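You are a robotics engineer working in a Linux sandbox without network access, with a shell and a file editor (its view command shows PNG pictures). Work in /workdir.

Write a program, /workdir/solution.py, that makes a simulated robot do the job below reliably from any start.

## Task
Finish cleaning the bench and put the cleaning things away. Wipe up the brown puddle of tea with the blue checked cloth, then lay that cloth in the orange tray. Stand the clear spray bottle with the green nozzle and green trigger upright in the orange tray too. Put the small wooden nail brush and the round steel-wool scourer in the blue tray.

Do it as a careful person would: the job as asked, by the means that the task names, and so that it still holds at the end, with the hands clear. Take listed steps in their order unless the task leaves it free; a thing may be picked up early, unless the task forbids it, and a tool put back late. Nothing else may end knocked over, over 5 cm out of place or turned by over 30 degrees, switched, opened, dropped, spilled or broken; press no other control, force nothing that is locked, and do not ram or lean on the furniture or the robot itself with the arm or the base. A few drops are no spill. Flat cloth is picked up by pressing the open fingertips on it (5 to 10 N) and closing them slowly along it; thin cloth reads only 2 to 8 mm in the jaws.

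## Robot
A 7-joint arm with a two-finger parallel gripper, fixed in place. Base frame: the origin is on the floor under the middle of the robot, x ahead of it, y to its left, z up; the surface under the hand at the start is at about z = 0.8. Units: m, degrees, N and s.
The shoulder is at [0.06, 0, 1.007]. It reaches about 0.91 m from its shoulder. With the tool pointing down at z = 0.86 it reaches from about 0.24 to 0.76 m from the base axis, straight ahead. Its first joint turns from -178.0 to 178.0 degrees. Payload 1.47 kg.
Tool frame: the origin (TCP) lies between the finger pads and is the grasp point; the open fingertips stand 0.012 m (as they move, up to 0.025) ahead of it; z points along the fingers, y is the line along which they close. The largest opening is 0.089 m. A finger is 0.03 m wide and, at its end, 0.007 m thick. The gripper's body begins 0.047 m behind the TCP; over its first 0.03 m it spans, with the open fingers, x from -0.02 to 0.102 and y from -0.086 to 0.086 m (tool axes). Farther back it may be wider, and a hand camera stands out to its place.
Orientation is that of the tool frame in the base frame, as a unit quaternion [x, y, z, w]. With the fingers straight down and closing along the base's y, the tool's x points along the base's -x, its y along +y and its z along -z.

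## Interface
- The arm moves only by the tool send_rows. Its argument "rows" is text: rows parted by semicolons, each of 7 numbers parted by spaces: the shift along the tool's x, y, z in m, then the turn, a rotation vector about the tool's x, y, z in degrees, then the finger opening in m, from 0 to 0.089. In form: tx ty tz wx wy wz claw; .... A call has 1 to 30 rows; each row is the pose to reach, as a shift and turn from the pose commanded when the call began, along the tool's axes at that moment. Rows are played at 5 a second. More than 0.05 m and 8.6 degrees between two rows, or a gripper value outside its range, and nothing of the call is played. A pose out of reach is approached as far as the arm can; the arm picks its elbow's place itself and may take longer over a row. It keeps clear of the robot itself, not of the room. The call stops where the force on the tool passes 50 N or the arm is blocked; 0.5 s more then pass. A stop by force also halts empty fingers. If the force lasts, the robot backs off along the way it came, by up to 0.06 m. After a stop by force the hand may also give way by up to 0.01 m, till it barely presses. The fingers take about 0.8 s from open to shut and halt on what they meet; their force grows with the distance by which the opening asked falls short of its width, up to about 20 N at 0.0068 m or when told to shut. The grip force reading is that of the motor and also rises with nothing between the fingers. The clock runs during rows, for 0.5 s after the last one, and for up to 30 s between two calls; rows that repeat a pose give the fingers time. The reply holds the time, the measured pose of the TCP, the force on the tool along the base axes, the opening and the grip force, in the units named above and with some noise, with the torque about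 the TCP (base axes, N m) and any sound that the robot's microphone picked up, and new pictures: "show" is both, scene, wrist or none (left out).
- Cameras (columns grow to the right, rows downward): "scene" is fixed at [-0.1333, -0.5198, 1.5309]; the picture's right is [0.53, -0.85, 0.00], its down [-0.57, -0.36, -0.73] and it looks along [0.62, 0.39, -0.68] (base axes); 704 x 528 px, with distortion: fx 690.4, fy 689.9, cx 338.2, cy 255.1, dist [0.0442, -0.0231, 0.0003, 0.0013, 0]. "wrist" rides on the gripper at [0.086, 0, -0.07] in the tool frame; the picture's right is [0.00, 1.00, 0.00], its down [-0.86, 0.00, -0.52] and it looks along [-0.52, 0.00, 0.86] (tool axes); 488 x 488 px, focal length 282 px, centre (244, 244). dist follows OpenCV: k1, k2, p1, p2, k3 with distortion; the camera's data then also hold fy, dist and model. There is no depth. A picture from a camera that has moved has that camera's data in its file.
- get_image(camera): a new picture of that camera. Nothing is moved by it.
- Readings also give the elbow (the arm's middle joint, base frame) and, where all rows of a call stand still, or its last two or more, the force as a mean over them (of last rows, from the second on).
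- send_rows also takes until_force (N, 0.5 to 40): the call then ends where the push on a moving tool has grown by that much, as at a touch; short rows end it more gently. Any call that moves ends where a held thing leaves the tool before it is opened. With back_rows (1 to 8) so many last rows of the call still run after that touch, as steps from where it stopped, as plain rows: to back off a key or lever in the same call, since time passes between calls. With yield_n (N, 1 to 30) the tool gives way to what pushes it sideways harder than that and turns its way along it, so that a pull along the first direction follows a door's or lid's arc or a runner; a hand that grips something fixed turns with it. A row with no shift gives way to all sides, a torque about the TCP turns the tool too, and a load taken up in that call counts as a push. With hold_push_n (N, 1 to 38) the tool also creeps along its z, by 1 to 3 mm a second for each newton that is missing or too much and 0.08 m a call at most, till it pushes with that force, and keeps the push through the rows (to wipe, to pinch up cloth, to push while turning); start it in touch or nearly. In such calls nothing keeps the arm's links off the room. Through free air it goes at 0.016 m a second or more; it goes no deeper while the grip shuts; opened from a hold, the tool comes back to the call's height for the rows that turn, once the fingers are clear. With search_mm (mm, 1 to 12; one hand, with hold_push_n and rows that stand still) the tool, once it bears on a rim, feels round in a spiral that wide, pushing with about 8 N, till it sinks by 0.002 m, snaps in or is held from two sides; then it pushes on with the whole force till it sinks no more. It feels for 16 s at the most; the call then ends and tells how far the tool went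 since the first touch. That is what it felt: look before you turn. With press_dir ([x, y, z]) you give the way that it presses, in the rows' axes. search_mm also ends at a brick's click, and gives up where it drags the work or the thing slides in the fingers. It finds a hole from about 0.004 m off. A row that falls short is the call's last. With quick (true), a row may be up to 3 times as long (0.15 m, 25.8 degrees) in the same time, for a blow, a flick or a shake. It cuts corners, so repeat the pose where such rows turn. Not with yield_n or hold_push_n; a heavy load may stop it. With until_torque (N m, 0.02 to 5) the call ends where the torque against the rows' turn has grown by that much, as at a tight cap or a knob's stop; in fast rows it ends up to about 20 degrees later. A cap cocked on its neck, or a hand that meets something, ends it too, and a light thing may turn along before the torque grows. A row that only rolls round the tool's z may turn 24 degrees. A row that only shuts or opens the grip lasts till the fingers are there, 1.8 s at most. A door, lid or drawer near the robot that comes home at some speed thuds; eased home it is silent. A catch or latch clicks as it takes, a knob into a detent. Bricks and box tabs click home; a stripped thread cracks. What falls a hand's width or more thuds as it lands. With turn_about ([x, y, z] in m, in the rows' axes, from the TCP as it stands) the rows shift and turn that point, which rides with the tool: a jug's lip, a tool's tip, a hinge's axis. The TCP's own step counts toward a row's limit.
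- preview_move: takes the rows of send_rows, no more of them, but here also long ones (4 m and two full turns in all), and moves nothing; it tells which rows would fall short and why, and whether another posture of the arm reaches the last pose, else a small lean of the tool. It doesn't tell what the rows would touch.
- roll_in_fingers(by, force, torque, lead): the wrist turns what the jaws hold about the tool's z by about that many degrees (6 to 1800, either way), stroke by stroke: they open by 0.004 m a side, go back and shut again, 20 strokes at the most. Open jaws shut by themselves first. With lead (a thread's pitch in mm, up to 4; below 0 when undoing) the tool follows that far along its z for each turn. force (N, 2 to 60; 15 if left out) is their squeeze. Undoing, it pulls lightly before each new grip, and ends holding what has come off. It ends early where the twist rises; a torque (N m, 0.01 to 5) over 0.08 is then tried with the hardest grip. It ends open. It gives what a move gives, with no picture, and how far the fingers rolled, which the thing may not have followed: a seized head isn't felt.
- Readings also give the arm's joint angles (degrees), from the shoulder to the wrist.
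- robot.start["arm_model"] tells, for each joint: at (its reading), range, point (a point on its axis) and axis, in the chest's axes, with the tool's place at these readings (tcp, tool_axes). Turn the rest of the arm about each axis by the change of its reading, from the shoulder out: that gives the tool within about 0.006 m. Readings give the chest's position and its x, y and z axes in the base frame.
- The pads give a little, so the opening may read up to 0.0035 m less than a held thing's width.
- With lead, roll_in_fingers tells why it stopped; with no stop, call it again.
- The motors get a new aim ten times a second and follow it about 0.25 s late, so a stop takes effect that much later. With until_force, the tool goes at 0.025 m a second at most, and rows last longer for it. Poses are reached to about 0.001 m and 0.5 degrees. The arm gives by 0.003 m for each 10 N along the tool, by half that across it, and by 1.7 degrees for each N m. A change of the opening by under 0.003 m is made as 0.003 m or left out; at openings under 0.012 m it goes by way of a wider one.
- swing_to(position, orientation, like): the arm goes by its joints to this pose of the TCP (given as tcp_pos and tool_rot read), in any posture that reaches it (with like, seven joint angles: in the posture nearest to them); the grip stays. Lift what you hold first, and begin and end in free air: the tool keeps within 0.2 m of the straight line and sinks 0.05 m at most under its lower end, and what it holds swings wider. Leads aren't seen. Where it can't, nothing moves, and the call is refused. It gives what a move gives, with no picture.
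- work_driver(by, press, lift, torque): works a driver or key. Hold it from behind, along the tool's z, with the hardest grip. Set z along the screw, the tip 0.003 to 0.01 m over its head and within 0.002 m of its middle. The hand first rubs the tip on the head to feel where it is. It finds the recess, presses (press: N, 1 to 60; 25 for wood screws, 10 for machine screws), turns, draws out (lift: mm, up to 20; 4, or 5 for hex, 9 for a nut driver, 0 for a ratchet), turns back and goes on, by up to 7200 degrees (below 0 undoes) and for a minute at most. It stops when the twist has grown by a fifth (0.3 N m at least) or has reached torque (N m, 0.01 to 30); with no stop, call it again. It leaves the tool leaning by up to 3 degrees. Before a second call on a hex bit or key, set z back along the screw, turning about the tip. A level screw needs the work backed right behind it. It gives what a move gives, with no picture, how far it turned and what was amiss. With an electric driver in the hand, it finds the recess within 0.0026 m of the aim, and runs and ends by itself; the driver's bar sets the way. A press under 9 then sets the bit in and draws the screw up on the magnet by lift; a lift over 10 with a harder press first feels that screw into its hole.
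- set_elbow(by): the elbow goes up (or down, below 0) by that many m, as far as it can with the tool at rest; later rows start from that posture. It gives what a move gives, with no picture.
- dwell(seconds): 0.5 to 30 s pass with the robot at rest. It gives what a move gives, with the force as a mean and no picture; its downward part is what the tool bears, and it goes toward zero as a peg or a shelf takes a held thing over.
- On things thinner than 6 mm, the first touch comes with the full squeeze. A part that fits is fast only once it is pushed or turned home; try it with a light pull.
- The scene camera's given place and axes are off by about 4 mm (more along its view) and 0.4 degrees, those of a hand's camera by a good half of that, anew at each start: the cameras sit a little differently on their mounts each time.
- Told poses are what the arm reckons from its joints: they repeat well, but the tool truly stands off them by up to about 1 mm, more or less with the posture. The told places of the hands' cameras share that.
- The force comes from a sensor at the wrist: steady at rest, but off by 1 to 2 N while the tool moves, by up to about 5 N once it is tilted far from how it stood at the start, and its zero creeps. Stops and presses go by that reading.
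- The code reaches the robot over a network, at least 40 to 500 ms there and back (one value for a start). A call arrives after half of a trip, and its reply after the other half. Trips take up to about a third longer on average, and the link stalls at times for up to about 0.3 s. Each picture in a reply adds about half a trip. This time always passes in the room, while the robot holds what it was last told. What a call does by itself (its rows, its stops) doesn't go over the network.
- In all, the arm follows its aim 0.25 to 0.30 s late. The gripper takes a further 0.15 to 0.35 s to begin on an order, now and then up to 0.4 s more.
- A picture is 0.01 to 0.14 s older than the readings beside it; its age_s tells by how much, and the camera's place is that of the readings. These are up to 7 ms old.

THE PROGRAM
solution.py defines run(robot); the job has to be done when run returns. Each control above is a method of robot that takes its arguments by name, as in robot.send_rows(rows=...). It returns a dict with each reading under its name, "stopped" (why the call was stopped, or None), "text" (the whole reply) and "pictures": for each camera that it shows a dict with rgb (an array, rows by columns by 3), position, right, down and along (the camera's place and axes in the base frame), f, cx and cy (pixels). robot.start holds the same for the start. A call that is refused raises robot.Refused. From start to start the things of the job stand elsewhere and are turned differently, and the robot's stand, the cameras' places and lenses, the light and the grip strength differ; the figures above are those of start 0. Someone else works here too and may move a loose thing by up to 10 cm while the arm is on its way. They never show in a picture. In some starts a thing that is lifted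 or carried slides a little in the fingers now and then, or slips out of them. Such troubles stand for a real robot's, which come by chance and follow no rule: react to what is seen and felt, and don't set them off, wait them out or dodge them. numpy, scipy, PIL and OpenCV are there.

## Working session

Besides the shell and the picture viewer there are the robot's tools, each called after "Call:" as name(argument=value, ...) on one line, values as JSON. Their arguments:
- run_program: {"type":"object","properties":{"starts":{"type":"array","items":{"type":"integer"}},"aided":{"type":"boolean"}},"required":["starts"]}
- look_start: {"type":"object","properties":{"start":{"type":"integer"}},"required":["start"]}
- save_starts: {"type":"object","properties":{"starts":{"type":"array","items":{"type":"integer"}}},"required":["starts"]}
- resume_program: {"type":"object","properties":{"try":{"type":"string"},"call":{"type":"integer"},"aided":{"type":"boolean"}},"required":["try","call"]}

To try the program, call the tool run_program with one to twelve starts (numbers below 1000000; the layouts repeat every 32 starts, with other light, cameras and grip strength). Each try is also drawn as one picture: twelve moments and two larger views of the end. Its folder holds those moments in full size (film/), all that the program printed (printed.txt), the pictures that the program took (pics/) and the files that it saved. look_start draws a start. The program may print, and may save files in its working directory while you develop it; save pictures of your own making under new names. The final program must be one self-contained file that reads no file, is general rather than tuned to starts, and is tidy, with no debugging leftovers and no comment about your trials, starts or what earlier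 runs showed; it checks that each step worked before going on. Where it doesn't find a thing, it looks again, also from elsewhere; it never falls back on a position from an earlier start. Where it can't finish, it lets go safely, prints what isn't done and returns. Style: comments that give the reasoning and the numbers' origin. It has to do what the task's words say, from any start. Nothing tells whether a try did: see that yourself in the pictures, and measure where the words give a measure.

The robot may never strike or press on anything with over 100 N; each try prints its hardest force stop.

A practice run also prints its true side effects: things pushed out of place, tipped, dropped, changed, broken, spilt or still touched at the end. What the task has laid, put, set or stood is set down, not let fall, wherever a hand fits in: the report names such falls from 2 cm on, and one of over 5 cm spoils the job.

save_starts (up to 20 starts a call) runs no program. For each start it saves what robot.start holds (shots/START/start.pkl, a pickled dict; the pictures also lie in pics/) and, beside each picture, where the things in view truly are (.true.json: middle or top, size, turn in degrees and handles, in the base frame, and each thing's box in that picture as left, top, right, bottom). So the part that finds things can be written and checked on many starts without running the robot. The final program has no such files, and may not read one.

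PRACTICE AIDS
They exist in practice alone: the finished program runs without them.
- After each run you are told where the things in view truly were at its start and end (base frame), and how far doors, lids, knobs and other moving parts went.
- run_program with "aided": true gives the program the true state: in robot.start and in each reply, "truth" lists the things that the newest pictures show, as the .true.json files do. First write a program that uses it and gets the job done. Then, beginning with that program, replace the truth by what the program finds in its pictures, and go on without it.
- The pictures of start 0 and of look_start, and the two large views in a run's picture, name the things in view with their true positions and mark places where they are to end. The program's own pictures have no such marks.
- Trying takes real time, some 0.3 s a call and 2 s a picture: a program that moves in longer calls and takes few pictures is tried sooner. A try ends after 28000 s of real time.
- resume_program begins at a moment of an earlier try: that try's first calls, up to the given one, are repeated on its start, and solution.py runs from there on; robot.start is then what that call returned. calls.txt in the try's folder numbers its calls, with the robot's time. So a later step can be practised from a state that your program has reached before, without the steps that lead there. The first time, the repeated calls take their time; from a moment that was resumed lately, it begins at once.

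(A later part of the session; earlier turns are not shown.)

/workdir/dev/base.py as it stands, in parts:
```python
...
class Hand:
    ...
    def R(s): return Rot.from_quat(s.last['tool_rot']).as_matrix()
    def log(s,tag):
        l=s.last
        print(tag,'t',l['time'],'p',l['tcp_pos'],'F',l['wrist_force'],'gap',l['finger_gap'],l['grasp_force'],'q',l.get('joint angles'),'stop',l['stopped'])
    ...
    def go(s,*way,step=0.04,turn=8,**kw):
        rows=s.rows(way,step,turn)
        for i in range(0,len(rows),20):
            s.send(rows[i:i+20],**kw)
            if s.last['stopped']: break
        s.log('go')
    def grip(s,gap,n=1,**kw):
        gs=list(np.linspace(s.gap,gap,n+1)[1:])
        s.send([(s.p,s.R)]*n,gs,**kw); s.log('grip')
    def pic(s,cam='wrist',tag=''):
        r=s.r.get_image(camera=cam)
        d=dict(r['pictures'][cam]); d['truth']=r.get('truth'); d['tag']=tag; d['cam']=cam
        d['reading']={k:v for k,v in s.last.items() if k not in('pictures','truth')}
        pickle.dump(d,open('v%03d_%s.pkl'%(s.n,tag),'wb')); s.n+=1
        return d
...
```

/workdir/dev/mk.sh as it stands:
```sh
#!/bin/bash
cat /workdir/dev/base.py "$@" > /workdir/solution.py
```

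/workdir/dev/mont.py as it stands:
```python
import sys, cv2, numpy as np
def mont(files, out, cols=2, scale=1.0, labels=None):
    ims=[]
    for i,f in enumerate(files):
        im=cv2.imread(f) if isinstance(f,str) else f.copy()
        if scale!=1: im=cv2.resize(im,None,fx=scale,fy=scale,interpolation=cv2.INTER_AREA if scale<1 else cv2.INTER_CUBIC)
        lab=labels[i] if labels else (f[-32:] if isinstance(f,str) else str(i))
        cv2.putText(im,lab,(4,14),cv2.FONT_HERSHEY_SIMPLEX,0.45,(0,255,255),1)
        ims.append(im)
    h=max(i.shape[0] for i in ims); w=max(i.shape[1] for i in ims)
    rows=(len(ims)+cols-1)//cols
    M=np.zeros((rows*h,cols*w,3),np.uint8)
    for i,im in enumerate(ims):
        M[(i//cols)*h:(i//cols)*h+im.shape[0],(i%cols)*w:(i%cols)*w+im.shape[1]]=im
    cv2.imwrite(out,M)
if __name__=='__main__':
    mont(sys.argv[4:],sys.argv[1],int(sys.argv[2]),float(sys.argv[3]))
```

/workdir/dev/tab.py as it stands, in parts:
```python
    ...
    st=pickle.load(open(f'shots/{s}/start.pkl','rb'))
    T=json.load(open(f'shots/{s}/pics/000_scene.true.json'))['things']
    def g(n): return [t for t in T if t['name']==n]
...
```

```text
start t 0.0 p [0.4482, -0.1148, 1.0868] F [0.0, 0.0, 0.0] gap 0.0887 0.1 q [-42.9, -15.6, 22.6, 112.1, 6.0, 82.4, 158.1] stop None
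go t 1.6 p [0.4478, -0.1147, 1.2198] F [-0.1, 0.3, 0.5] gap 0.0887 0.2 q [-42.5, -7.6, 22.7, 82.2, 3.0, 104.8, 160.9] stop None
go t 7.7 p [0.448, -0.1149, 1.22] F [-0.1, 0.8, -0.1] gap 0.0887 0.1 q [-29.7, -6.9, 11.5, 81.9, 1.6, 105.0, -1.3] stop None
go t 10.7 p [0.3137, 0.2551, 1.2984] F [0.4, 0.4, -0.3] gap 0.0887 0.0 q [-10.6, -37.4, 26.1, 95.8, 28.0, 94.6, -23.0] stop None
go t 12.6 p [0.3978, 0.1244, 1.3007] F [-0.1, 0.5, 0.0] gap 0.0887 0.1 q [-21.4, -33.7, 20.7, 96.0, 20.4, 91.3, -16.7] stop None
go t 14.8 p [0.4153, -0.0629, 1.2999] F [-0.3, 0.2, 0.3] gap 0.0887 0.0 q [-33.4, -30.4, 12.5, 96.2, 10.8, 89.2, -9.3] stop None
go t 17.0 p [0.3438, -0.2208, 1.2999] F [0.4, 0.4, 0.6] gap 0.0887 0.1 q [-44.5, -29.8, 3.4, 97.0, 3.3, 87.8, -2.9] stop None
go t 19.2 p [0.2119, -0.3257, 1.2993] F [-0.6, 0.1, 0.3] gap 0.0887 0.0 q [-54.2, -30.2, -5.7, 97.3, -5.1, 87.7, 4.5] stop None
go t 22.5 p [0.3686, -0.4899, 1.2716] F [-0.3, -0.1, 0.3] gap 0.0887 0.0 q [-50.5, 4.3, -7.9, 72.8, 0.9, 73.1, -0.5] stop None
go t 25.7 p [0.5298, -0.3421, 1.2686] F [-0.2, 0.2, 0.6] gap 0.0887 0.1 q [-37.8, 4.3, 2.0, 73.2, -0.5, 72.5, 0.1] stop None
go t 28.2 p [0.6229, -0.1387, 1.2711] F [0.1, 0.2, 0.2] gap 0.0887 0.2 q [-25.0, 4.0, 11.9, 73.5, -0.9, 72.3, 0.5] stop None
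go t 30.8 p [0.6345, 0.0812, 1.2704] F [-0.2, 0.1, 0.0] gap 0.0887 0.1 q [-11.9, 4.7, 21.8, 72.8, -2.8, 73.1, 1.5] stop None
go t 34.0 p [0.5629, 0.29, 1.2709] F [-0.1, 0.2, 0.1] gap 0.0887 0.1 q [0.8, 4.9, 31.7, 73.1, -3.7, 72.7, 2.2] stop None
go t 37.9 p [0.4214, 0.0008, 1.2987] F [0.1, 0.2, 0.2] gap 0.0887 0.2 q [-9.8, -46.0, 4.4, 119.3, 8.4, 62.0, -6.7] stop None
swing t 39.9 p [0.4217, 0.0012, 1.2985] F [0.0, 0.3, 0.3] gap 0.0887 0.1 q [0.3, -45.7, -0.2, 119.4, 0.2, 61.4, -0.3] stop None

start 28: the program ran to its end; ended at 34 s after 27 calls; force stops 0; side effects: none; picture: runs/006_start28/film.png
truly, at the start (base frame, m): checked cloth middle [0.317, -0.229, 0.803], its own corners [[0.384, -0.291, 0.805], [0.387, -0.287, 0.806], [0.369, -0.289, 0.809], [0.368, -0.284, 0.808]], 26% lying open; tray top [0.28, 0.255, 0.804], turned 74.0 degrees; green-topped spray bottle middle [0.3, -0.41, 0.907], turned -90.0 degrees; nail brush middle [0.454, -0.201, 0.817], turned -86.0 degrees; tray top [0.735, -0.006, 0.804], turned -4.0 degrees; steel scourer middle [0.418, -0.416, 0.817], turned 40.0 degrees; blue trigger middle [0.623, 0.018, 1.032], turned to -0.0 degrees (shut 0.0, open 30.0); blue nozzle middle [0.623, 0.018, 1.068], turned to 0.0 degrees (shut 0.0, open 90.0); spray head middle [0.674, 0.009, 0.945], turned -11.0 degrees; blue-topped spray bottle middle [0.676, 0.008, 0.911], turned -11.0 degrees; plastic tray middle [0.28, 0.255, 0.826], turned 74.0 degrees; green trigger middle [0.3, -0.355, 1.028], turned to -0.0 degrees (shut 0.0, open 30.0); green nozzle middle [0.3, -0.356, 1.064], turned to 0.0 degrees (shut 0.0, open 90.0); checked cloth middle [0.285, 0.31, 0.807], its own corners [[0.238, 0.387, 0.809], [0.235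, 0.385, 0.81], [0.252, 0.382, 0.813], [0.252, 0.377, 0.813]], 27% lying open; measuring jug middle [0.675, 0.25, 0.872], turned 110.0 degrees; sponge middle [0.64, -0.21, 0.816]
truly, at the end (base frame, m): checked cloth middle [0.317, -0.229, 0.803], its own corners [[0.384, -0.291, 0.805], [0.387, -0.287, 0.806], [0.369, -0.289, 0.809], [0.368, -0.284, 0.808]], 26% lying open; tray top [0.28, 0.255, 0.804], turned 74.0 degrees; green-topped spray bottle middle [0.3, -0.41, 0.907], turned -90.0 degrees; nail brush middle [0.454, -0.201, 0.817], turned -86.0 degrees; tray top [0.735, -0.006, 0.804], turned -4.0 degrees; steel scourer middle [0.418, -0.416, 0.817], turned 40.0 degrees; blue nozzle middle [0.623, 0.018, 1.068], turned to 0.0 degrees (shut 0.0, open 90.0); blue trigger middle [0.623, 0.018, 1.032], turned to -0.0 degrees (shut 0.0, open 30.0); spray head middle [0.674, 0.009, 0.945], turned -11.0 degrees; green nozzle middle [0.3, -0.356, 1.064], turned to 0.0 degrees (shut 0.0, open 90.0)
truly, parts that move: blue trigger turns from 0 (shut) to 30 (open) degrees: -0 at the start, -0 to -0 on the way, -0 at the end; blue nozzle turns from 0 (shut) to 90 (open) degrees: 0 at the start, 0 to 0 on the way, 0 at the end; green trigger turns from 0 (shut) to 30 (open) degrees: -0 at the start, -0 to -0 on the way, -0 at the end; green nozzle turns from 0 (shut) to 90 (open) degrees: 0 at the start, 0 to 0 on the way, 0 at the end; kitchen cleaner trigger turns from 0 (shut) to 20 (open) degrees: -0 at the start, -0 to -0 on the way, -0 at the end; soap dispenser pump slides from 0 (shut) to 13 (open) mm: -0 at the start, -0 to -0 on the way, -0 at the end
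start t 0.0 p [0.3912, 0.0221, 1.0549] F [0.0, 0.0, 0.0] gap 0.0889 0.1 q [72.6, -49.4, -45.6, 127.0, -32.8, 91.8, -142.2] stop None
go t 1.6 p [0.3908, 0.0224, 1.2201] F [0.0, 0.1, 0.1] gap 0.0889 0.0 q [77.9, -35.8, -41.4, 93.3, -24.8, 112.9, -148.0] stop None
go t 7.7 p [0.3912, 0.0225, 1.2203] F [-0.4, 0.2, 0.4] gap 0.0889 0.0 q [33.2, -22.3, -19.8, 94.6, -7.8, 106.3, 8.8] stop None
go t 9.7 p [0.3162, 0.2524, 1.3004] F [-0.1, 0.5, 0.2] gap 0.0889 0.1 q [47.7, -29.4, -1.6, 96.5, -1.5, 88.2, 1.1] stop None
go t 11.3 p [0.3993, 0.1192, 1.2992] F [-0.6, 0.6, 0.1] gap 0.0889 0.0 q [38.3, -30.8, -10.3, 97.2, -8.4, 88.1, 7.5] stop None
go t 13.1 p [0.4141, -0.0658, 1.3007] F [-0.5, 0.2, -0.4] gap 0.0889 0.0 q [25.9, -32.6, -18.5, 96.1, -17.7, 90.6, 14.5] stop None
go t 14.8 p [0.3414, -0.2231, 1.3009] F [0.0, -0.3, -0.5] gap 0.0889 0.1 q [15.3, -36.7, -25.2, 95.5, -27.1, 94.3, 22.4] stop None
go t 16.6 p [0.2097, -0.3286, 1.2999] F [0.5, -0.2, -0.5] gap 0.0889 0.0 q [3.2, -41.1, -29.4, 94.4, -35.9, 99.4, 28.9] stop None
go t 18.8 p [0.3629, -0.4943, 1.2711] F [0.3, -0.8, -0.2] gap 0.0889 0.1 q [56.0, -16.4, -97.3, 71.9, -23.4, 76.2, 12.4] stop None
go t 21.6 p [0.5255, -0.3464, 1.2692] F [0.5, 0.5, 0.1] gap 0.0889 0.1 q [76.6, -16.5, -96.2, 72.6, -23.3, 75.5, 12.5] stop None
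go t 23.7 p [0.62, -0.1442, 1.2694] F [0.0, 0.4, -0.3] gap 0.0889 0.0 q [97.8, -16.4, -95.2, 73.0, -23.3, 75.7, 12.0] stop None
go t 26.0 p [0.6352, 0.0757, 1.2692] F [-0.8, 0.5, 0.4] gap 0.0889 0.0 q [119.8, -16.3, -95.4, 73.2, -23.4, 75.1, 12.3] stop None
go t 28.1 p [0.5652, 0.2849, 1.2702] F [0.0, 1.5, 0.1] gap 0.0889 0.0 q [143.5, -17.1, -96.3, 71.9, -23.8, 76.3, 12.7] stop None
go t 31.5 p [0.421, -0.0021, 1.2997] F [-0.5, 1.0, 0.5] gap 0.0889 0.0 q [67.8, -58.1, -22.4, 115.5, -52.1, 84.2, 38.5] stop None
swing t 33.7 p [0.4216, -0.0019, 1.2991] F [-0.6, 0.7, -0.2] gap 0.0889 0.0 q [19.2, -46.9, -8.7, 119.2, -16.1, 63.0, 12.5] stop None
```

```bash
cd /workdir; python3 dev/mont.py view/m1.png 4 1.0 $(ls runs/006_start28/pics/*wrist.png | tail -n +2) $(ls runs/006_start28/pics/*scene.png | tail -n 1)
python3 - <<'E'
import cv2,glob,sys
sys.path.insert(0,'dev')
from mont import mont
fs=[]
for s in [2,3,8,11,12,14,15,21,22,24,27,28]:
    f=sorted(glob.glob(f'runs/006_start{s}/pics/*wrist.png'))
    fs+= [f[4],f[9]]
mont(fs,'view/m2.png',6,0.66)
E
```

```text
(no output)
```

View /workdir/view/m2.png

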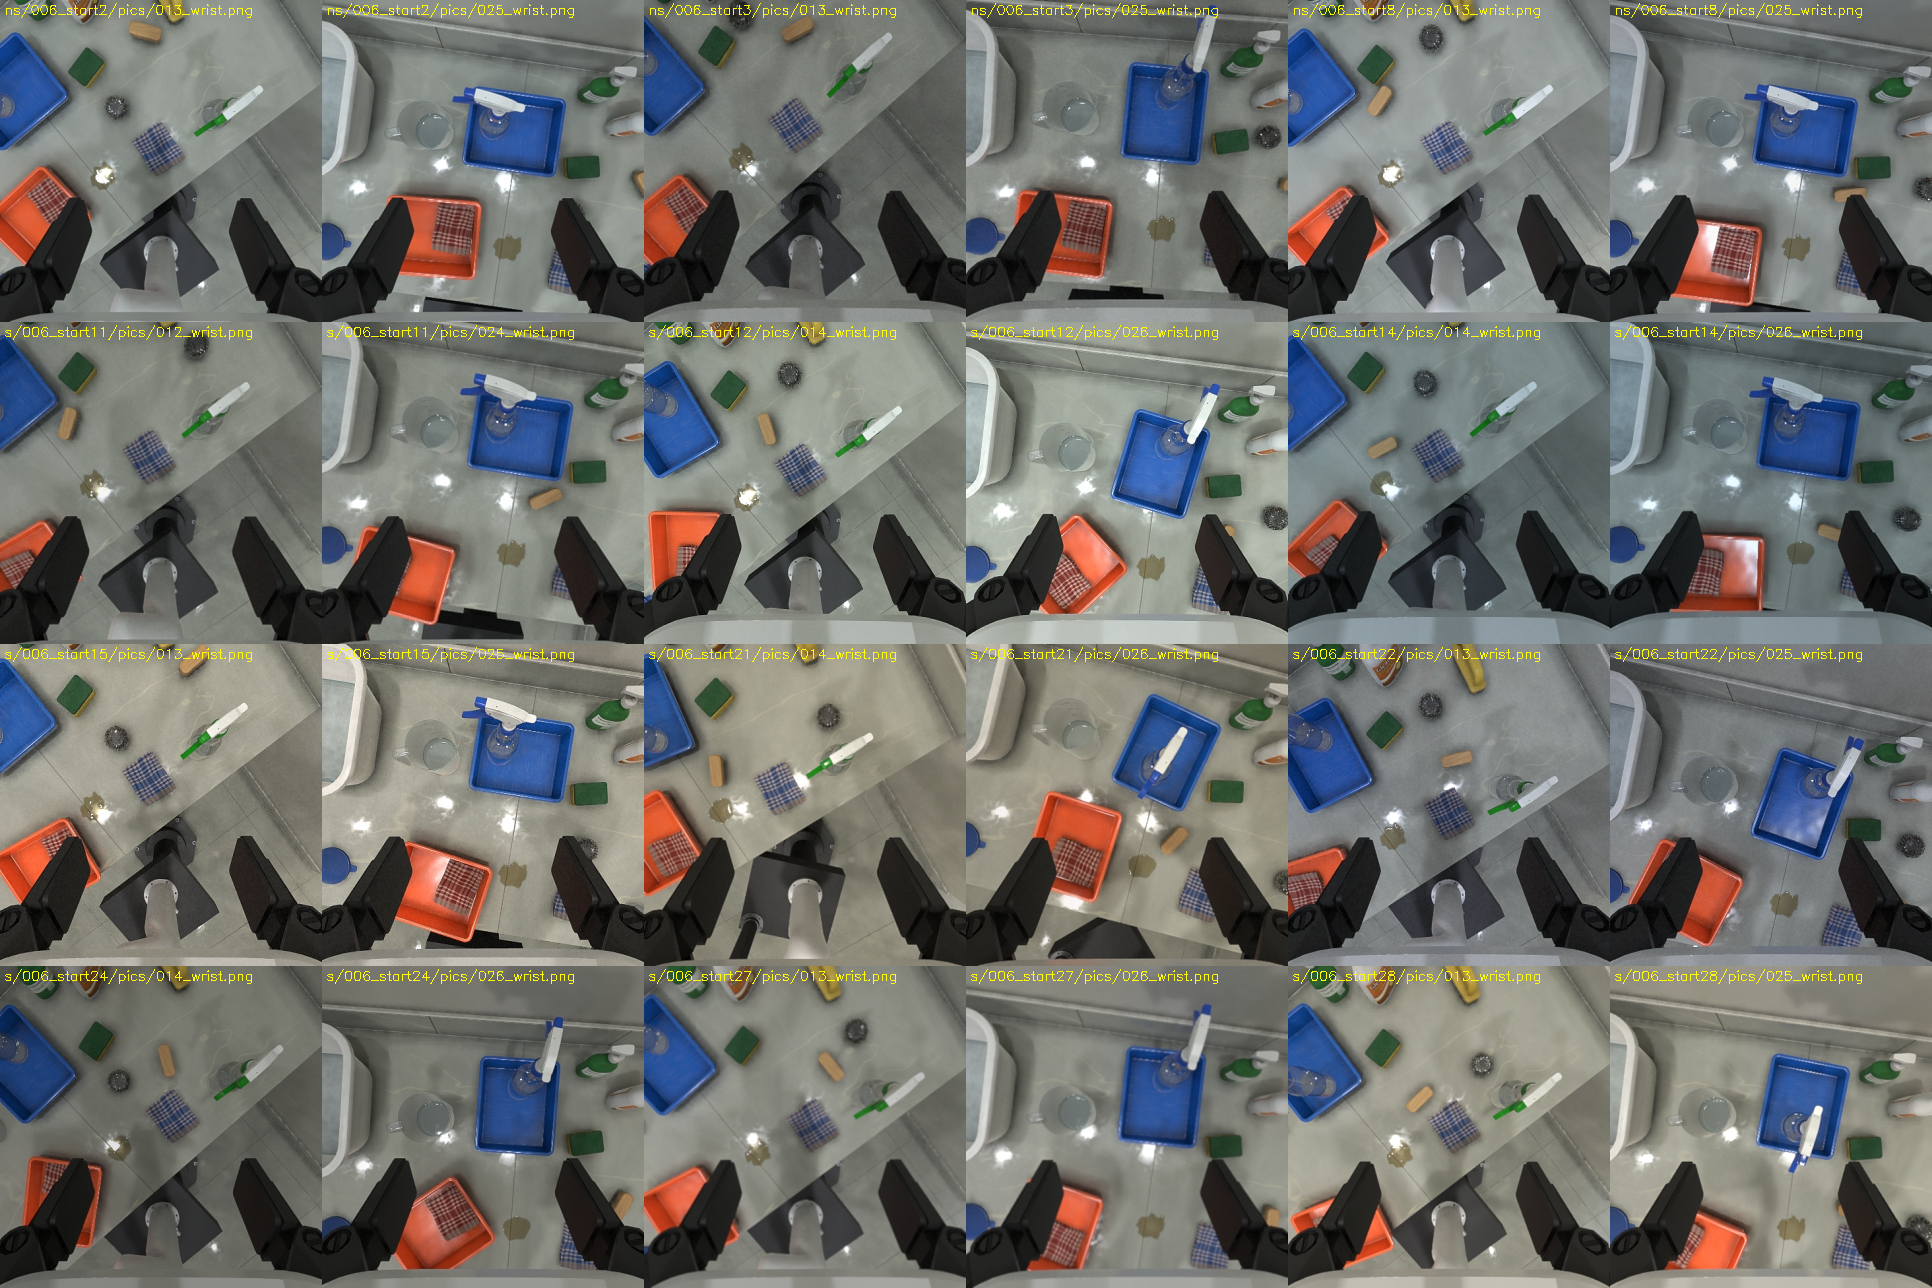

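```bash
cd /workdir; cat > dev/stat1.py <<'E'
import pickle,glob,numpy as np,cv2
from scipy.spatial.transform import Rotation as Rot
np.set_printoptions(precision=3,suppress=True,linewidth=200)
A=[]
for s in range(40):
    st=pickle.load(open(f'shots/{s}/start.pkl','rb'))
    w=st['pictures']['wrist']; R=Rot.from_quat(st['tool_rot']).as_matrix()
    A.append([*(R.T@(w['position']-st['tcp_pos'])),*(R.T@w['along']),*(R.T@w['right'])])
A=np.array(A); print(A.min(0),'\n',A.max(0))
def proj(d,P):
    q=np.array(P)-d['position']; z=q@d['along']
    return d['cx']+d['f']*(q@d['right'])/z, d['cy']+d['f']*(q@d['down'])/z
for s in [2,3,8,11,12,14,15,21,22,24,27,28]:
    vs=[pickle.load(open(f,'rb')) for f in sorted(glob.glob(f'runs/006_start{s}/v*sv.pkl'))]
    med=np.array([np.median(v['rgb'][:280].reshape(-1,3),0) for v in vs])
    print(s,'G',med[:,1].astype(int),'R/G',(med[:,0]/med[:,1]).min().round(2),(med[:,0]/med[:,1]).max().round(2),'B/G',(med[:,2]/med[:,1]).min().round(2),(med[:,2]/med[:,1]).max().round(2))
print(sorted({t['name'] for s in [2,28,21] for f in glob.glob(f'runs/006_start{s}/v*.pkl') for t in pickle.load(open(f,'rb'))['truth'] or []}))
T={}
for f in glob.glob(f'runs/006_start2/v*.pkl'):
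    for t in pickle.load(open(f,'rb'))['truth'] or []:
        if 'size' in t: T[t['name']+str(t.get('centre'))]=(t.get('size'),t.get('yaw'))
for k in T: print(k,T[k])
E
python3 dev/stat1.py
```

```text
[ 0.085 -0.001 -0.071 -0.519 -0.002  0.855 -0.002  1.    -0.002] 
 [ 0.086  0.001 -0.07  -0.515  0.002  0.857  0.002  1.     0.002]
2 G [163 139 143 137 140 146 147 139 122 139 150] R/G 0.95 1.01 B/G 0.95 1.02
3 G [105 124 120 113 102 121 124 105 111 118 108] R/G 0.96 1.02 B/G 0.94 1.02
8 G [135 144 133 143 133 135 133 120 113 146 131] R/G 0.94 1.01 B/G 0.97 1.07
11 G [133 120 138 126 125 123 119 126 123 142 125] R/G 0.96 1.04 B/G 0.93 1.01
12 G [150 141 154 144 141 130 142 146 146 158 142] R/G 0.96 1.0 B/G 0.92 0.99
14 G [115 115 115 124 111 116 110 102 108 122 110] R/G 0.89 0.96 B/G 0.99 1.06
15 G [133 148 155 151 138 139 135 135 143 182 144] R/G 1.0 1.08 B/G 0.88 0.96
21 G [138 149 140 142 147 141 145 143 132 153 142] R/G 1.03 1.09 B/G 0.87 0.94
22 G [129 120 128 125 121 123 107 118 110 135 121] R/G 0.96 1.03 B/G 0.99 1.07
24 G [114 108 108 104 103 109 105 102 104 113 104] R/G 0.98 1.03 B/G 0.91 1.0
27 G [131 129 127 132 126 123 121 112 116 138 128] R/G 0.98 1.03 B/G 0.92 1.01
28 G [142 146 151 148 133 137 124 131 129 151 131] R/G 1.01 1.05 B/G 0.88 0.97
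['blue nozzle', 'blue trigger', 'blue-topped spray bottle', 'checked cloth', 'green nozzle', 'green trigger', 'green-topped spray bottle', 'kitchen cleaner', 'kitchen cleaner trigger', 'lid', 'measuring jug', 'nail brush', 'soap dispenser pump', 'spray head', 'steel scourer', 'tray']
trayNone ([0.23, 0.186], -86.0)
green-topped spray bottle[0.35, -0.41, 0.907] ([0.079, 0.079, 0.214], -90.0)
nail brush[0.661, -0.409, 0.817] ([0.095, 0.036, 0.034], -143.0)
steel scourer[0.549, -0.206, 0.817] ([0.074, 0.074, 0.035], 152.0)
spray head[0.35, -0.408, 0.941] ([0.085, 0.034, 0.263], -90.0)
spray head[0.771, 0.072, 0.945] ([0.085, 0.034, 0.263], -97.0)
measuring jug[0.725, 0.25, 0.872] ([0.173, 0.12, 0.145], 110.0)
lid[0.89, -0.46, 1.039] ([0.04, 0.04, 0.024], -98.0)
blue-topped spray bottle[0.771, 0.069, 0.911] ([0.079, 0.079, 0.214], -97.0)
```

```bash
cd /workdir; cat > dev/stat2.py <<'E'
import pickle,glob,numpy as np,cv2,collections
np.set_printoptions(precision=2,suppress=True,linewidth=200)
def proj(d,P):
    q=np.array(P)-d['position']; z=q@d['along']
    return d['cx']+d['f']*(q@d['right'])/z, d['cy']+d['f']*(q@d['down'])/z
def feats(rgb):
    x=np.log(cv2.GaussianBlur(rgb.astype(np.float32),(0,0),0.8)+8)
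    r=x[...,0]-x[...,1]; b=x[...,2]-x[...,1]
    grey=(np.hypot(r,b)<0.25)&(x[...,1]>np.log(60))
    return np.dstack([r-np.median(r[grey]),b-np.median(b[grey]),x[...,1]-np.median(x[...,1][grey])])
S=collections.defaultdict(list)
for s in [2,3,8,11,12,14,15,21,22,24,27,28]:
    vs=[pickle.load(open(f,'rb')) for f in sorted(glob.glob(f'runs/006_start{s}/v*sv.pkl'))]
    T=[t for v in vs for t in v['truth']]
    def g(n): return [t for t in T if t['name']==n]
    gb=g('green-topped spray bottle')[0]; a=np.radians(gb['yaw']+90); Rb=np.array([[np.cos(a),-np.sin(a),0],[np.sin(a),np.cos(a),0],[0,0,1]])
    def B(x,y,z): return Rb@np.array([x-0.35,y+0.41,0])+[*gb['centre'][:2],z]
    trays=sorted(g('tray'),key=lambda t:np.hypot(*t['top'][:2])); ot,bt=trays[0],trays[-1]
    red=[t for t in g('checked cloth') if t['centre'][2]>0.805]
    P={'brush':(np.array(g('nail brush')[0]['centre'])+[0,0,0.017],0.008),'scourer':(np.array(g('steel scourer')[0]['centre'])+[0,0,0.012],0.025),
       'puddle':(B(0.40,-0.01,0.801),0.02),'sponge':(B(0.69,-0.21,0.832),0.015),'bluecloth':(B(0.367,-0.229,0.808),0.04),
       'nozzle':(B(0.35,-0.353,1.068),0.002),'trigger':(B(0.35,-0.34,1.018),0.001),'head':(B(0.35,-0.39,1.076),0.003),'yellow':(B(0.707,-0.52,0.88),0.003),
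       'soap':(B(0.91,-0.21,0.90),0.01),'floorcl':(B(0.89,-0.46,1.0),0.01),'bluetray':(np.array(bt['top']),0.02),'bench':(B(0.5,-0.68,0.8),0.08)}
    if red:
        P['red']=(np.array(red[0]['centre']),0.035); P['orange']=(2*np.array(ot['top'])-red[0]['centre'],0.03)
    for v in vs:
        F=feats(v['rgb'])
        for k,(p,rad) in P.items():
            u,w=proj(v,p); rr=max(1,int(rad*282/np.linalg.norm(p-v['position'])))
            if 20<u<468 and 20<w<270:
                S[k].append(F[int(w)-rr+1:int(w)+rr+1,int(u)-rr+1:int(u)+rr+1].reshape(-1,3))
for k,v in S.items():
    x=np.vstack(v); q=np.percentile(x,[3,25,50,75,97],axis=0)
    print('%-10s r'%k,q[:,0],'b',q[:,1],'l',q[:,2])
E
python3 dev/stat2.py
```

```text
scourer    r [-0.01  0.01  0.01  0.02  0.05] b [-0.02  0.01  0.03  0.04  0.06] l [-0.87 -0.68 -0.57 -0.46 -0.17]
puddle     r [0.01 0.06 0.07 0.08 0.1 ] b [-0.23 -0.21 -0.19 -0.15 -0.01] l [-0.47 -0.33 -0.26 -0.2   0.22]
sponge     r [-0.55 -0.52 -0.5  -0.48 -0.44] b [-0.35 -0.32 -0.31 -0.3  -0.28] l [-0.69 -0.63 -0.59 -0.56 -0.5 ]
bluetray   r [-0.68 -0.61 -0.56 -0.5  -0.07] b [0.21 0.6  0.62 0.64 0.66] l [-0.6  -0.48 -0.44 -0.4  -0.07]
brush      r [0.2  0.22 0.23 0.23 0.24] b [-0.3  -0.29 -0.28 -0.27 -0.25] l [-0.12 -0.06 -0.02  0.01  0.07]
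bluecloth  r [-0.26 -0.12 -0.06 -0.    0.04] b [0.14 0.21 0.28 0.35 0.47] l [-0.79 -0.56 -0.41 -0.27 -0.03]
trigger    r [-1.54 -1.28 -1.19 -0.95 -0.43] b [-1.51 -1.28 -1.17 -0.92 -0.37] l [-0.21 -0.15 -0.09 -0.04  0.1 ]
nozzle     r [-1.28 -1.   -0.85 -0.72 -0.57] b [-1.22 -0.95 -0.81 -0.66 -0.5 ] l [-0.14 -0.07  0.    0.09  0.14]
head       r [-0.01 -0.   -0.   -0.    0.  ] b [0.04 0.04 0.05 0.05 0.06] l [0.35 0.39 0.42 0.47 0.51]
bench      r [-0.01 -0.01 -0.   -0.    0.  ] b [-0.02 -0.01 -0.    0.    0.01] l [-0.07  0.05  0.08  0.11  0.15]
yellow     r [0.14 0.15 0.15 0.15 0.16] b [-0.68 -0.66 -0.65 -0.63 -0.61] l [0.04 0.09 0.13 0.16 0.21]
soap       r [-0.7  -0.6  -0.13  0.    0.03] b [-0.55 -0.48 -0.11  0.03  0.05] l [-0.74 -0.54 -0.28  0.03  0.28]
floorcl    r [0.6  0.63 0.65 0.66 0.67] b [-1.04 -0.97 -0.92 -0.83 -0.7 ] l [-0.76 -0.66 -0.59 -0.48 -0.37]
```

```bash
cd /workdir; cat > dev/e5.py <<'E'
def run(robot):
    h=Hand(robot); h.log=lambda t:None
    c=robot.start['pictures']['scene']
    h.go((np.array([*h.p[:2],1.22]),h.R))
    P=c['position']+0.66*c['along']+0.12*c['down']+0.0*c['right']
    z=c['down']
    for nm,x,j7 in (('side',-c['right'],-90),('front',c['along'],0)):
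        R=np.array([x,np.cross(z,x),z]).T; R=Rot.from_matrix(R).as_matrix()
        for k in range(2):
            h.last=robot.swing_to(position=list(P+Z*0.08*(1-k)),orientation=list(Rot.from_matrix(R).as_quat()),like=[-30,0,0,90,0,120,j7])
        for g in (0.089,0.05,0.0):
            h.grip(g,3); h.pic('scene',nm)
        h.grip(0.089,3)
E
dev/mk.sh dev/e5.py
```

```text
(no output)
```

Call:
run_program(starts=[0])

```text
start 0: the program ran to its end; ended at 35 s after 19 calls; force stops 0; side effects: none; picture: runs/007_start0/film.png
truly, at the start (base frame, m): checked cloth middle [0.367, -0.279, 0.803], its own corners [[0.434, -0.341, 0.805], [0.437, -0.337, 0.806], [0.419, -0.339, 0.809], [0.418, -0.334, 0.808]], 26% lying open; tray top [0.411, 0.139, 0.804], turned -100.0 degrees; green-topped spray bottle middle [0.35, -0.46, 0.907], turned -90.0 degrees; nail brush middle [0.515, -0.171, 0.817], turned -177.0 degrees; tray top [0.76, -0.04, 0.804], turned -90.0 degrees; steel scourer middle [0.653, -0.413, 0.817], turned 26.0 degrees; green nozzle middle [0.35, -0.406, 1.064], turned to 0.0 degrees (shut 0.0, open 90.0); green trigger middle [0.35, -0.405, 1.028], turned to -0.0 degrees (shut 0.0, open 30.0); checked cloth middle [0.411, 0.084, 0.807], its own corners [[0.466, 0.011, 0.809], [0.47, 0.015, 0.81], [0.452, 0.015, 0.813], [0.451, 0.021, 0.813]], 27% lying open; plastic tray middle [0.411, 0.139, 0.826], turned -100.0 degrees; spray head middle [0.35, -0.458, 0.941], turned -90.0 degrees; spray head middle [0.771, 0.022, 0.945], turned -97.0 degrees; blue nozzle middle [0.778, 0.073, 1.068], turned to 0.0 degrees (shut 0.0, open 90.0); blue trigger middle [0.778, 0.074, 1.032], turned to -0.0 degrees (shut 0.0,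 open 30.0); sponge middle [0.69, -0.26, 0.816]; blue-topped spray bottle middle [0.771, 0.019, 0.911], turned -97.0 degrees
truly, at the end (base frame, m): checked cloth middle [0.367, -0.279, 0.803], its own corners [[0.434, -0.341, 0.805], [0.437, -0.337, 0.806], [0.419, -0.339, 0.809], [0.418, -0.334, 0.808]], 26% lying open; tray top [0.411, 0.139, 0.804], turned -100.0 degrees; green-topped spray bottle middle [0.35, -0.46, 0.907], turned -90.0 degrees; nail brush middle [0.515, -0.171, 0.817], turned -177.0 degrees; tray top [0.76, -0.04, 0.804], turned -90.0 degrees; steel scourer middle [0.653, -0.413, 0.817], turned 26.0 degrees; green trigger middle [0.35, -0.405, 1.028], turned to -0.0 degrees (shut 0.0, open 30.0); green nozzle middle [0.35, -0.406, 1.064], turned to 0.0 degrees (shut 0.0, open 90.0); spray head middle [0.35, -0.458, 0.941], turned -90.0 degrees
truly, parts that move: green nozzle turns from 0 (shut) to 90 (open) degrees: 0 at the start, 0 to 0 on the way, 0 at the end; green trigger turns from 0 (shut) to 30 (open) degrees: -0 at the start, -0 to -0 on the way, -0 at the end; blue nozzle turns from 0 (shut) to 90 (open) degrees: 0 at the start, 0 to 0 on the way, 0 at the end; blue trigger turns from 0 (shut) to 30 (open) degrees: -0 at the start, -0 to -0 on the way, -0 at the end
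```

```bash
cd /workdir; cat > dev/handview.py <<'E'
import pickle,glob,numpy as np,cv2,sys
sys.path.insert(0,'dev')
from mont import mont
from scipy.spatial.transform import Rotation as Rot
def proj(d,P):
    q=P-d['position']; z=q@d['along']; x=(q@d['right'])/z; y=(q@d['down'])/z
    k=d['dist']; r2=x*x+y*y; s=1+k[0]*r2+k[1]*r2*r2
    return d['cx']+d['f']*(x*s+2*k[2]*x*y+k[3]*(r2+2*x*x)), d['cy']+d['fy']*(y*s+k[2]*(r2+2*y*y)+2*k[3]*x*y)
def flat(d,ax):
    R=Rot.from_quat(d['reading']['tool_rot']).as_matrix(); p=np.array(d['reading']['tcp_pos'])
    a,z=np.meshgrid(np.arange(-0.15,0.15,0.0005),np.arange(-0.33,0.04,0.0005))
    P=p+a[...,None]*R[:,ax]+z[...,None]*R[:,2]
    u,v=proj(d,P); im=cv2.remap(np.clip((d['rgb'][...,::-1]/255.)**0.6*255,0,255).astype(np.uint8),u.astype(np.float32),v.astype(np.float32),cv2.INTER_CUBIC)
    for t in np.arange(-0.14,0.15,0.02):
        x=int(round((t+0.15)/0.0005)); im[:,x]=im[:,x]*0.6+np.array([0,100,100])*(abs(t)<1e-6); cv2.putText(im,'%d'%round(t*100),(x-8,735),0,0.4,(0,255,255))
    for t in np.arange(-0.32,0.04,0.02):
        y=int(round((t+0.33)/0.0005)); im[y]=im[y]*0.6+np.array([0,100,100])*(abs(t)<1e-6); cv2.putText(im,'%d'%round(t*100),(0,y),0,0.4,(0,255,255))
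    return im
if __name__=='__main__':
    ds=[pickle.load(open(f,'rb')) for f in sorted(glob.glob('runs/007_start0/v*.pkl'))]
    print([d['reading']['joint angles'] for d in ds[::3]])
    mont([flat(ds[0],0),flat(ds[3],1),flat(ds[5],1)],'view/m1.png',3)
E
python3 dev/handview.py
```

```text
[[-1.1, -22.6, -32.0, 136.5, -48.0, 90.1, -138.7], [0.2, -23.0, -33.1, 136.5, -48.4, 90.5, -48.5]]
```

View /workdir/view/m1.png

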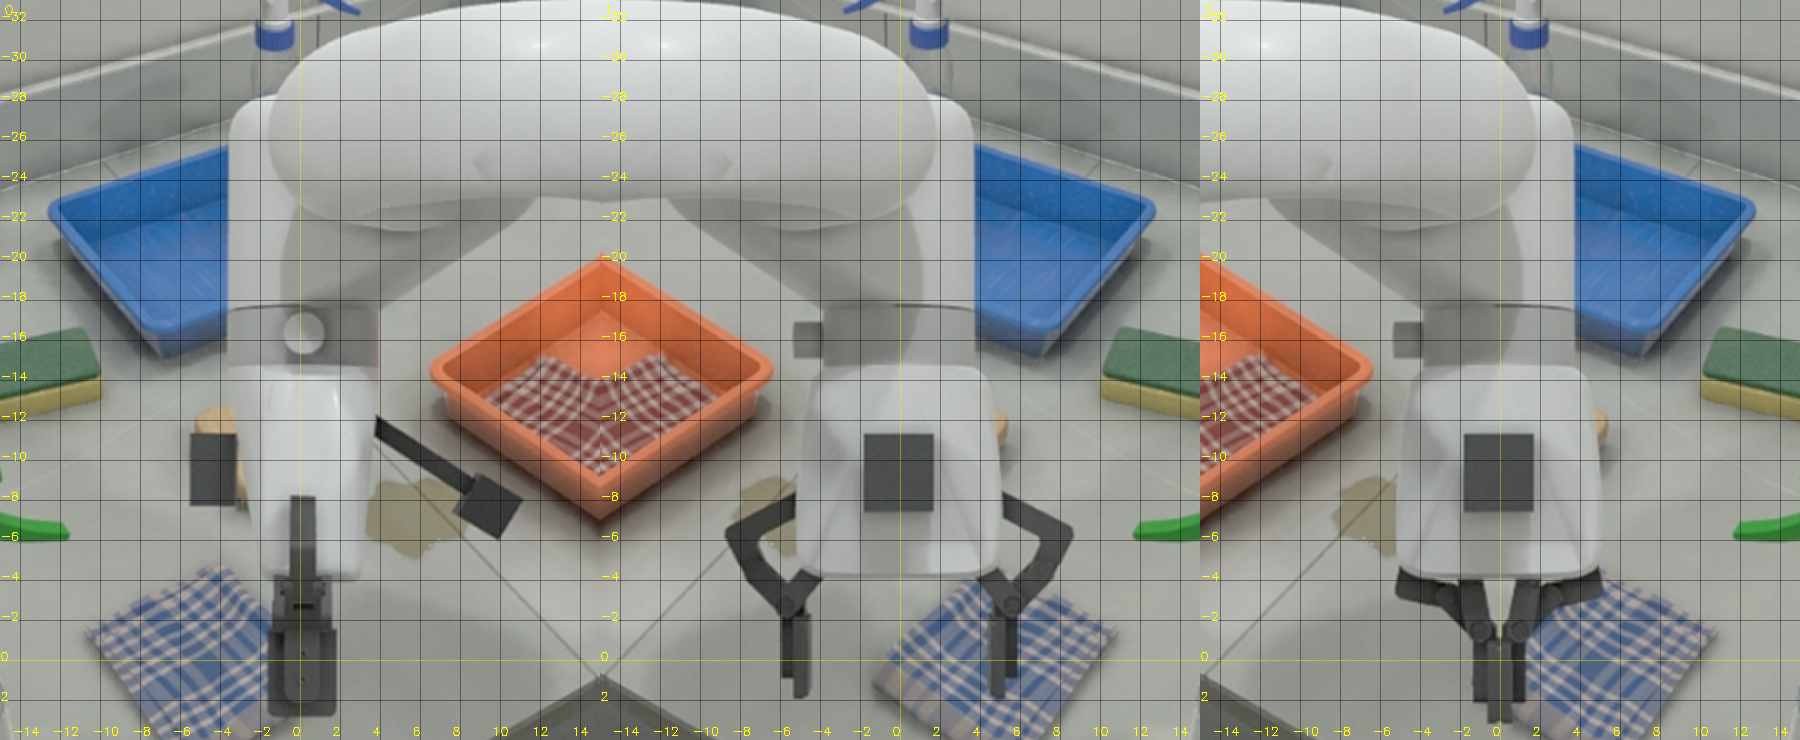

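```bash
cd /workdir; cat > dev/botview.py <<'E'
import pickle,glob,numpy as np,cv2,sys,json
sys.path.insert(0,'dev')
from mont import mont
def proj(d,P):
    q=P-d['position']; z=q@d['along']; x=(q@d['right'])/z; y=(q@d['down'])/z
    k=d.get('dist',[0]*5); r2=x*x+y*y; s=1+k[0]*r2+k[1]*r2*r2
    return d['cx']+d['f']*(x*s+2*k[2]*x*y+k[3]*(r2+2*x*x)), d['cy']+d.get('fy',d['f'])*(y*s+k[2]*(r2+2*y*y)+2*k[3]*x*y)
def flat(d,p,A,B,ra,rb,res=0.0005):
    a,z=np.meshgrid(np.arange(*ra,res),np.arange(rb[1],rb[0],-res))
    P=p+a[...,None]*A+z[...,None]*B
    u,v=proj(d,P); im=cv2.remap(d['rgb'][...,::-1].copy(),u.astype(np.float32),v.astype(np.float32),cv2.INTER_CUBIC)
    for t in np.arange(np.ceil(ra[0]/0.02)*0.02,ra[1]-0.001,0.02):
        x=int(round((t-ra[0])/res)); im[:,x]=im[:,x]*0.6; cv2.putText(im,'%d'%round(t*100),(x-8,im.shape[0]-5),0,0.4,(0,255,255))
    for t in np.arange(np.ceil(rb[0]/0.02)*0.02+0.02,rb[1],0.02):
        y=int(round((rb[1]-t)/res)); im[y]=im[y]*0.6; cv2.putText(im,'%d'%round(t*100),(0,y),0,0.4,(0,255,255))
    return im
ims=[]
for s in (18,3,7):
    d=pickle.load(open(f'shots/{s}/start.pkl','rb'))['pictures']['scene']
    t=[t for t in json.load(open(f'shots/{s}/pics/000_scene.true.json'))['things'] if t['name']=='green-topped spray bottle'][0]
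    ims.append(flat(d,np.array([*t['centre'][:2],0.8]),np.array([0,1.,0]),np.array([0,0,1.]),(-0.08,0.12),(-0.02,0.3)))
d=pickle.load(open('runs/003_start0/v010_b.pkl','rb'))
ims.append(flat(d,np.array([0.35,-0.46,1.066]),np.array([1,0.,0]),np.array([0,1.,0]),(-0.06,0.06),(-0.1,0.12)))
d=pickle.load(open('runs/003_start0/v005_sv.pkl','rb'))
ims.append(flat(d,np.array([0.76,-0.04,0.853]),np.array([1,0.,0]),np.array([0,1.,0]),(-0.13,0.13),(-0.16,0.16)))
cv2.imwrite('view/m1.png',np.hstack([np.pad(i,((0,641-i.shape[0]),(0,0),(0,0))) for i in ims]))
E
python3 dev/botview.py
```

```text
(no output)
```

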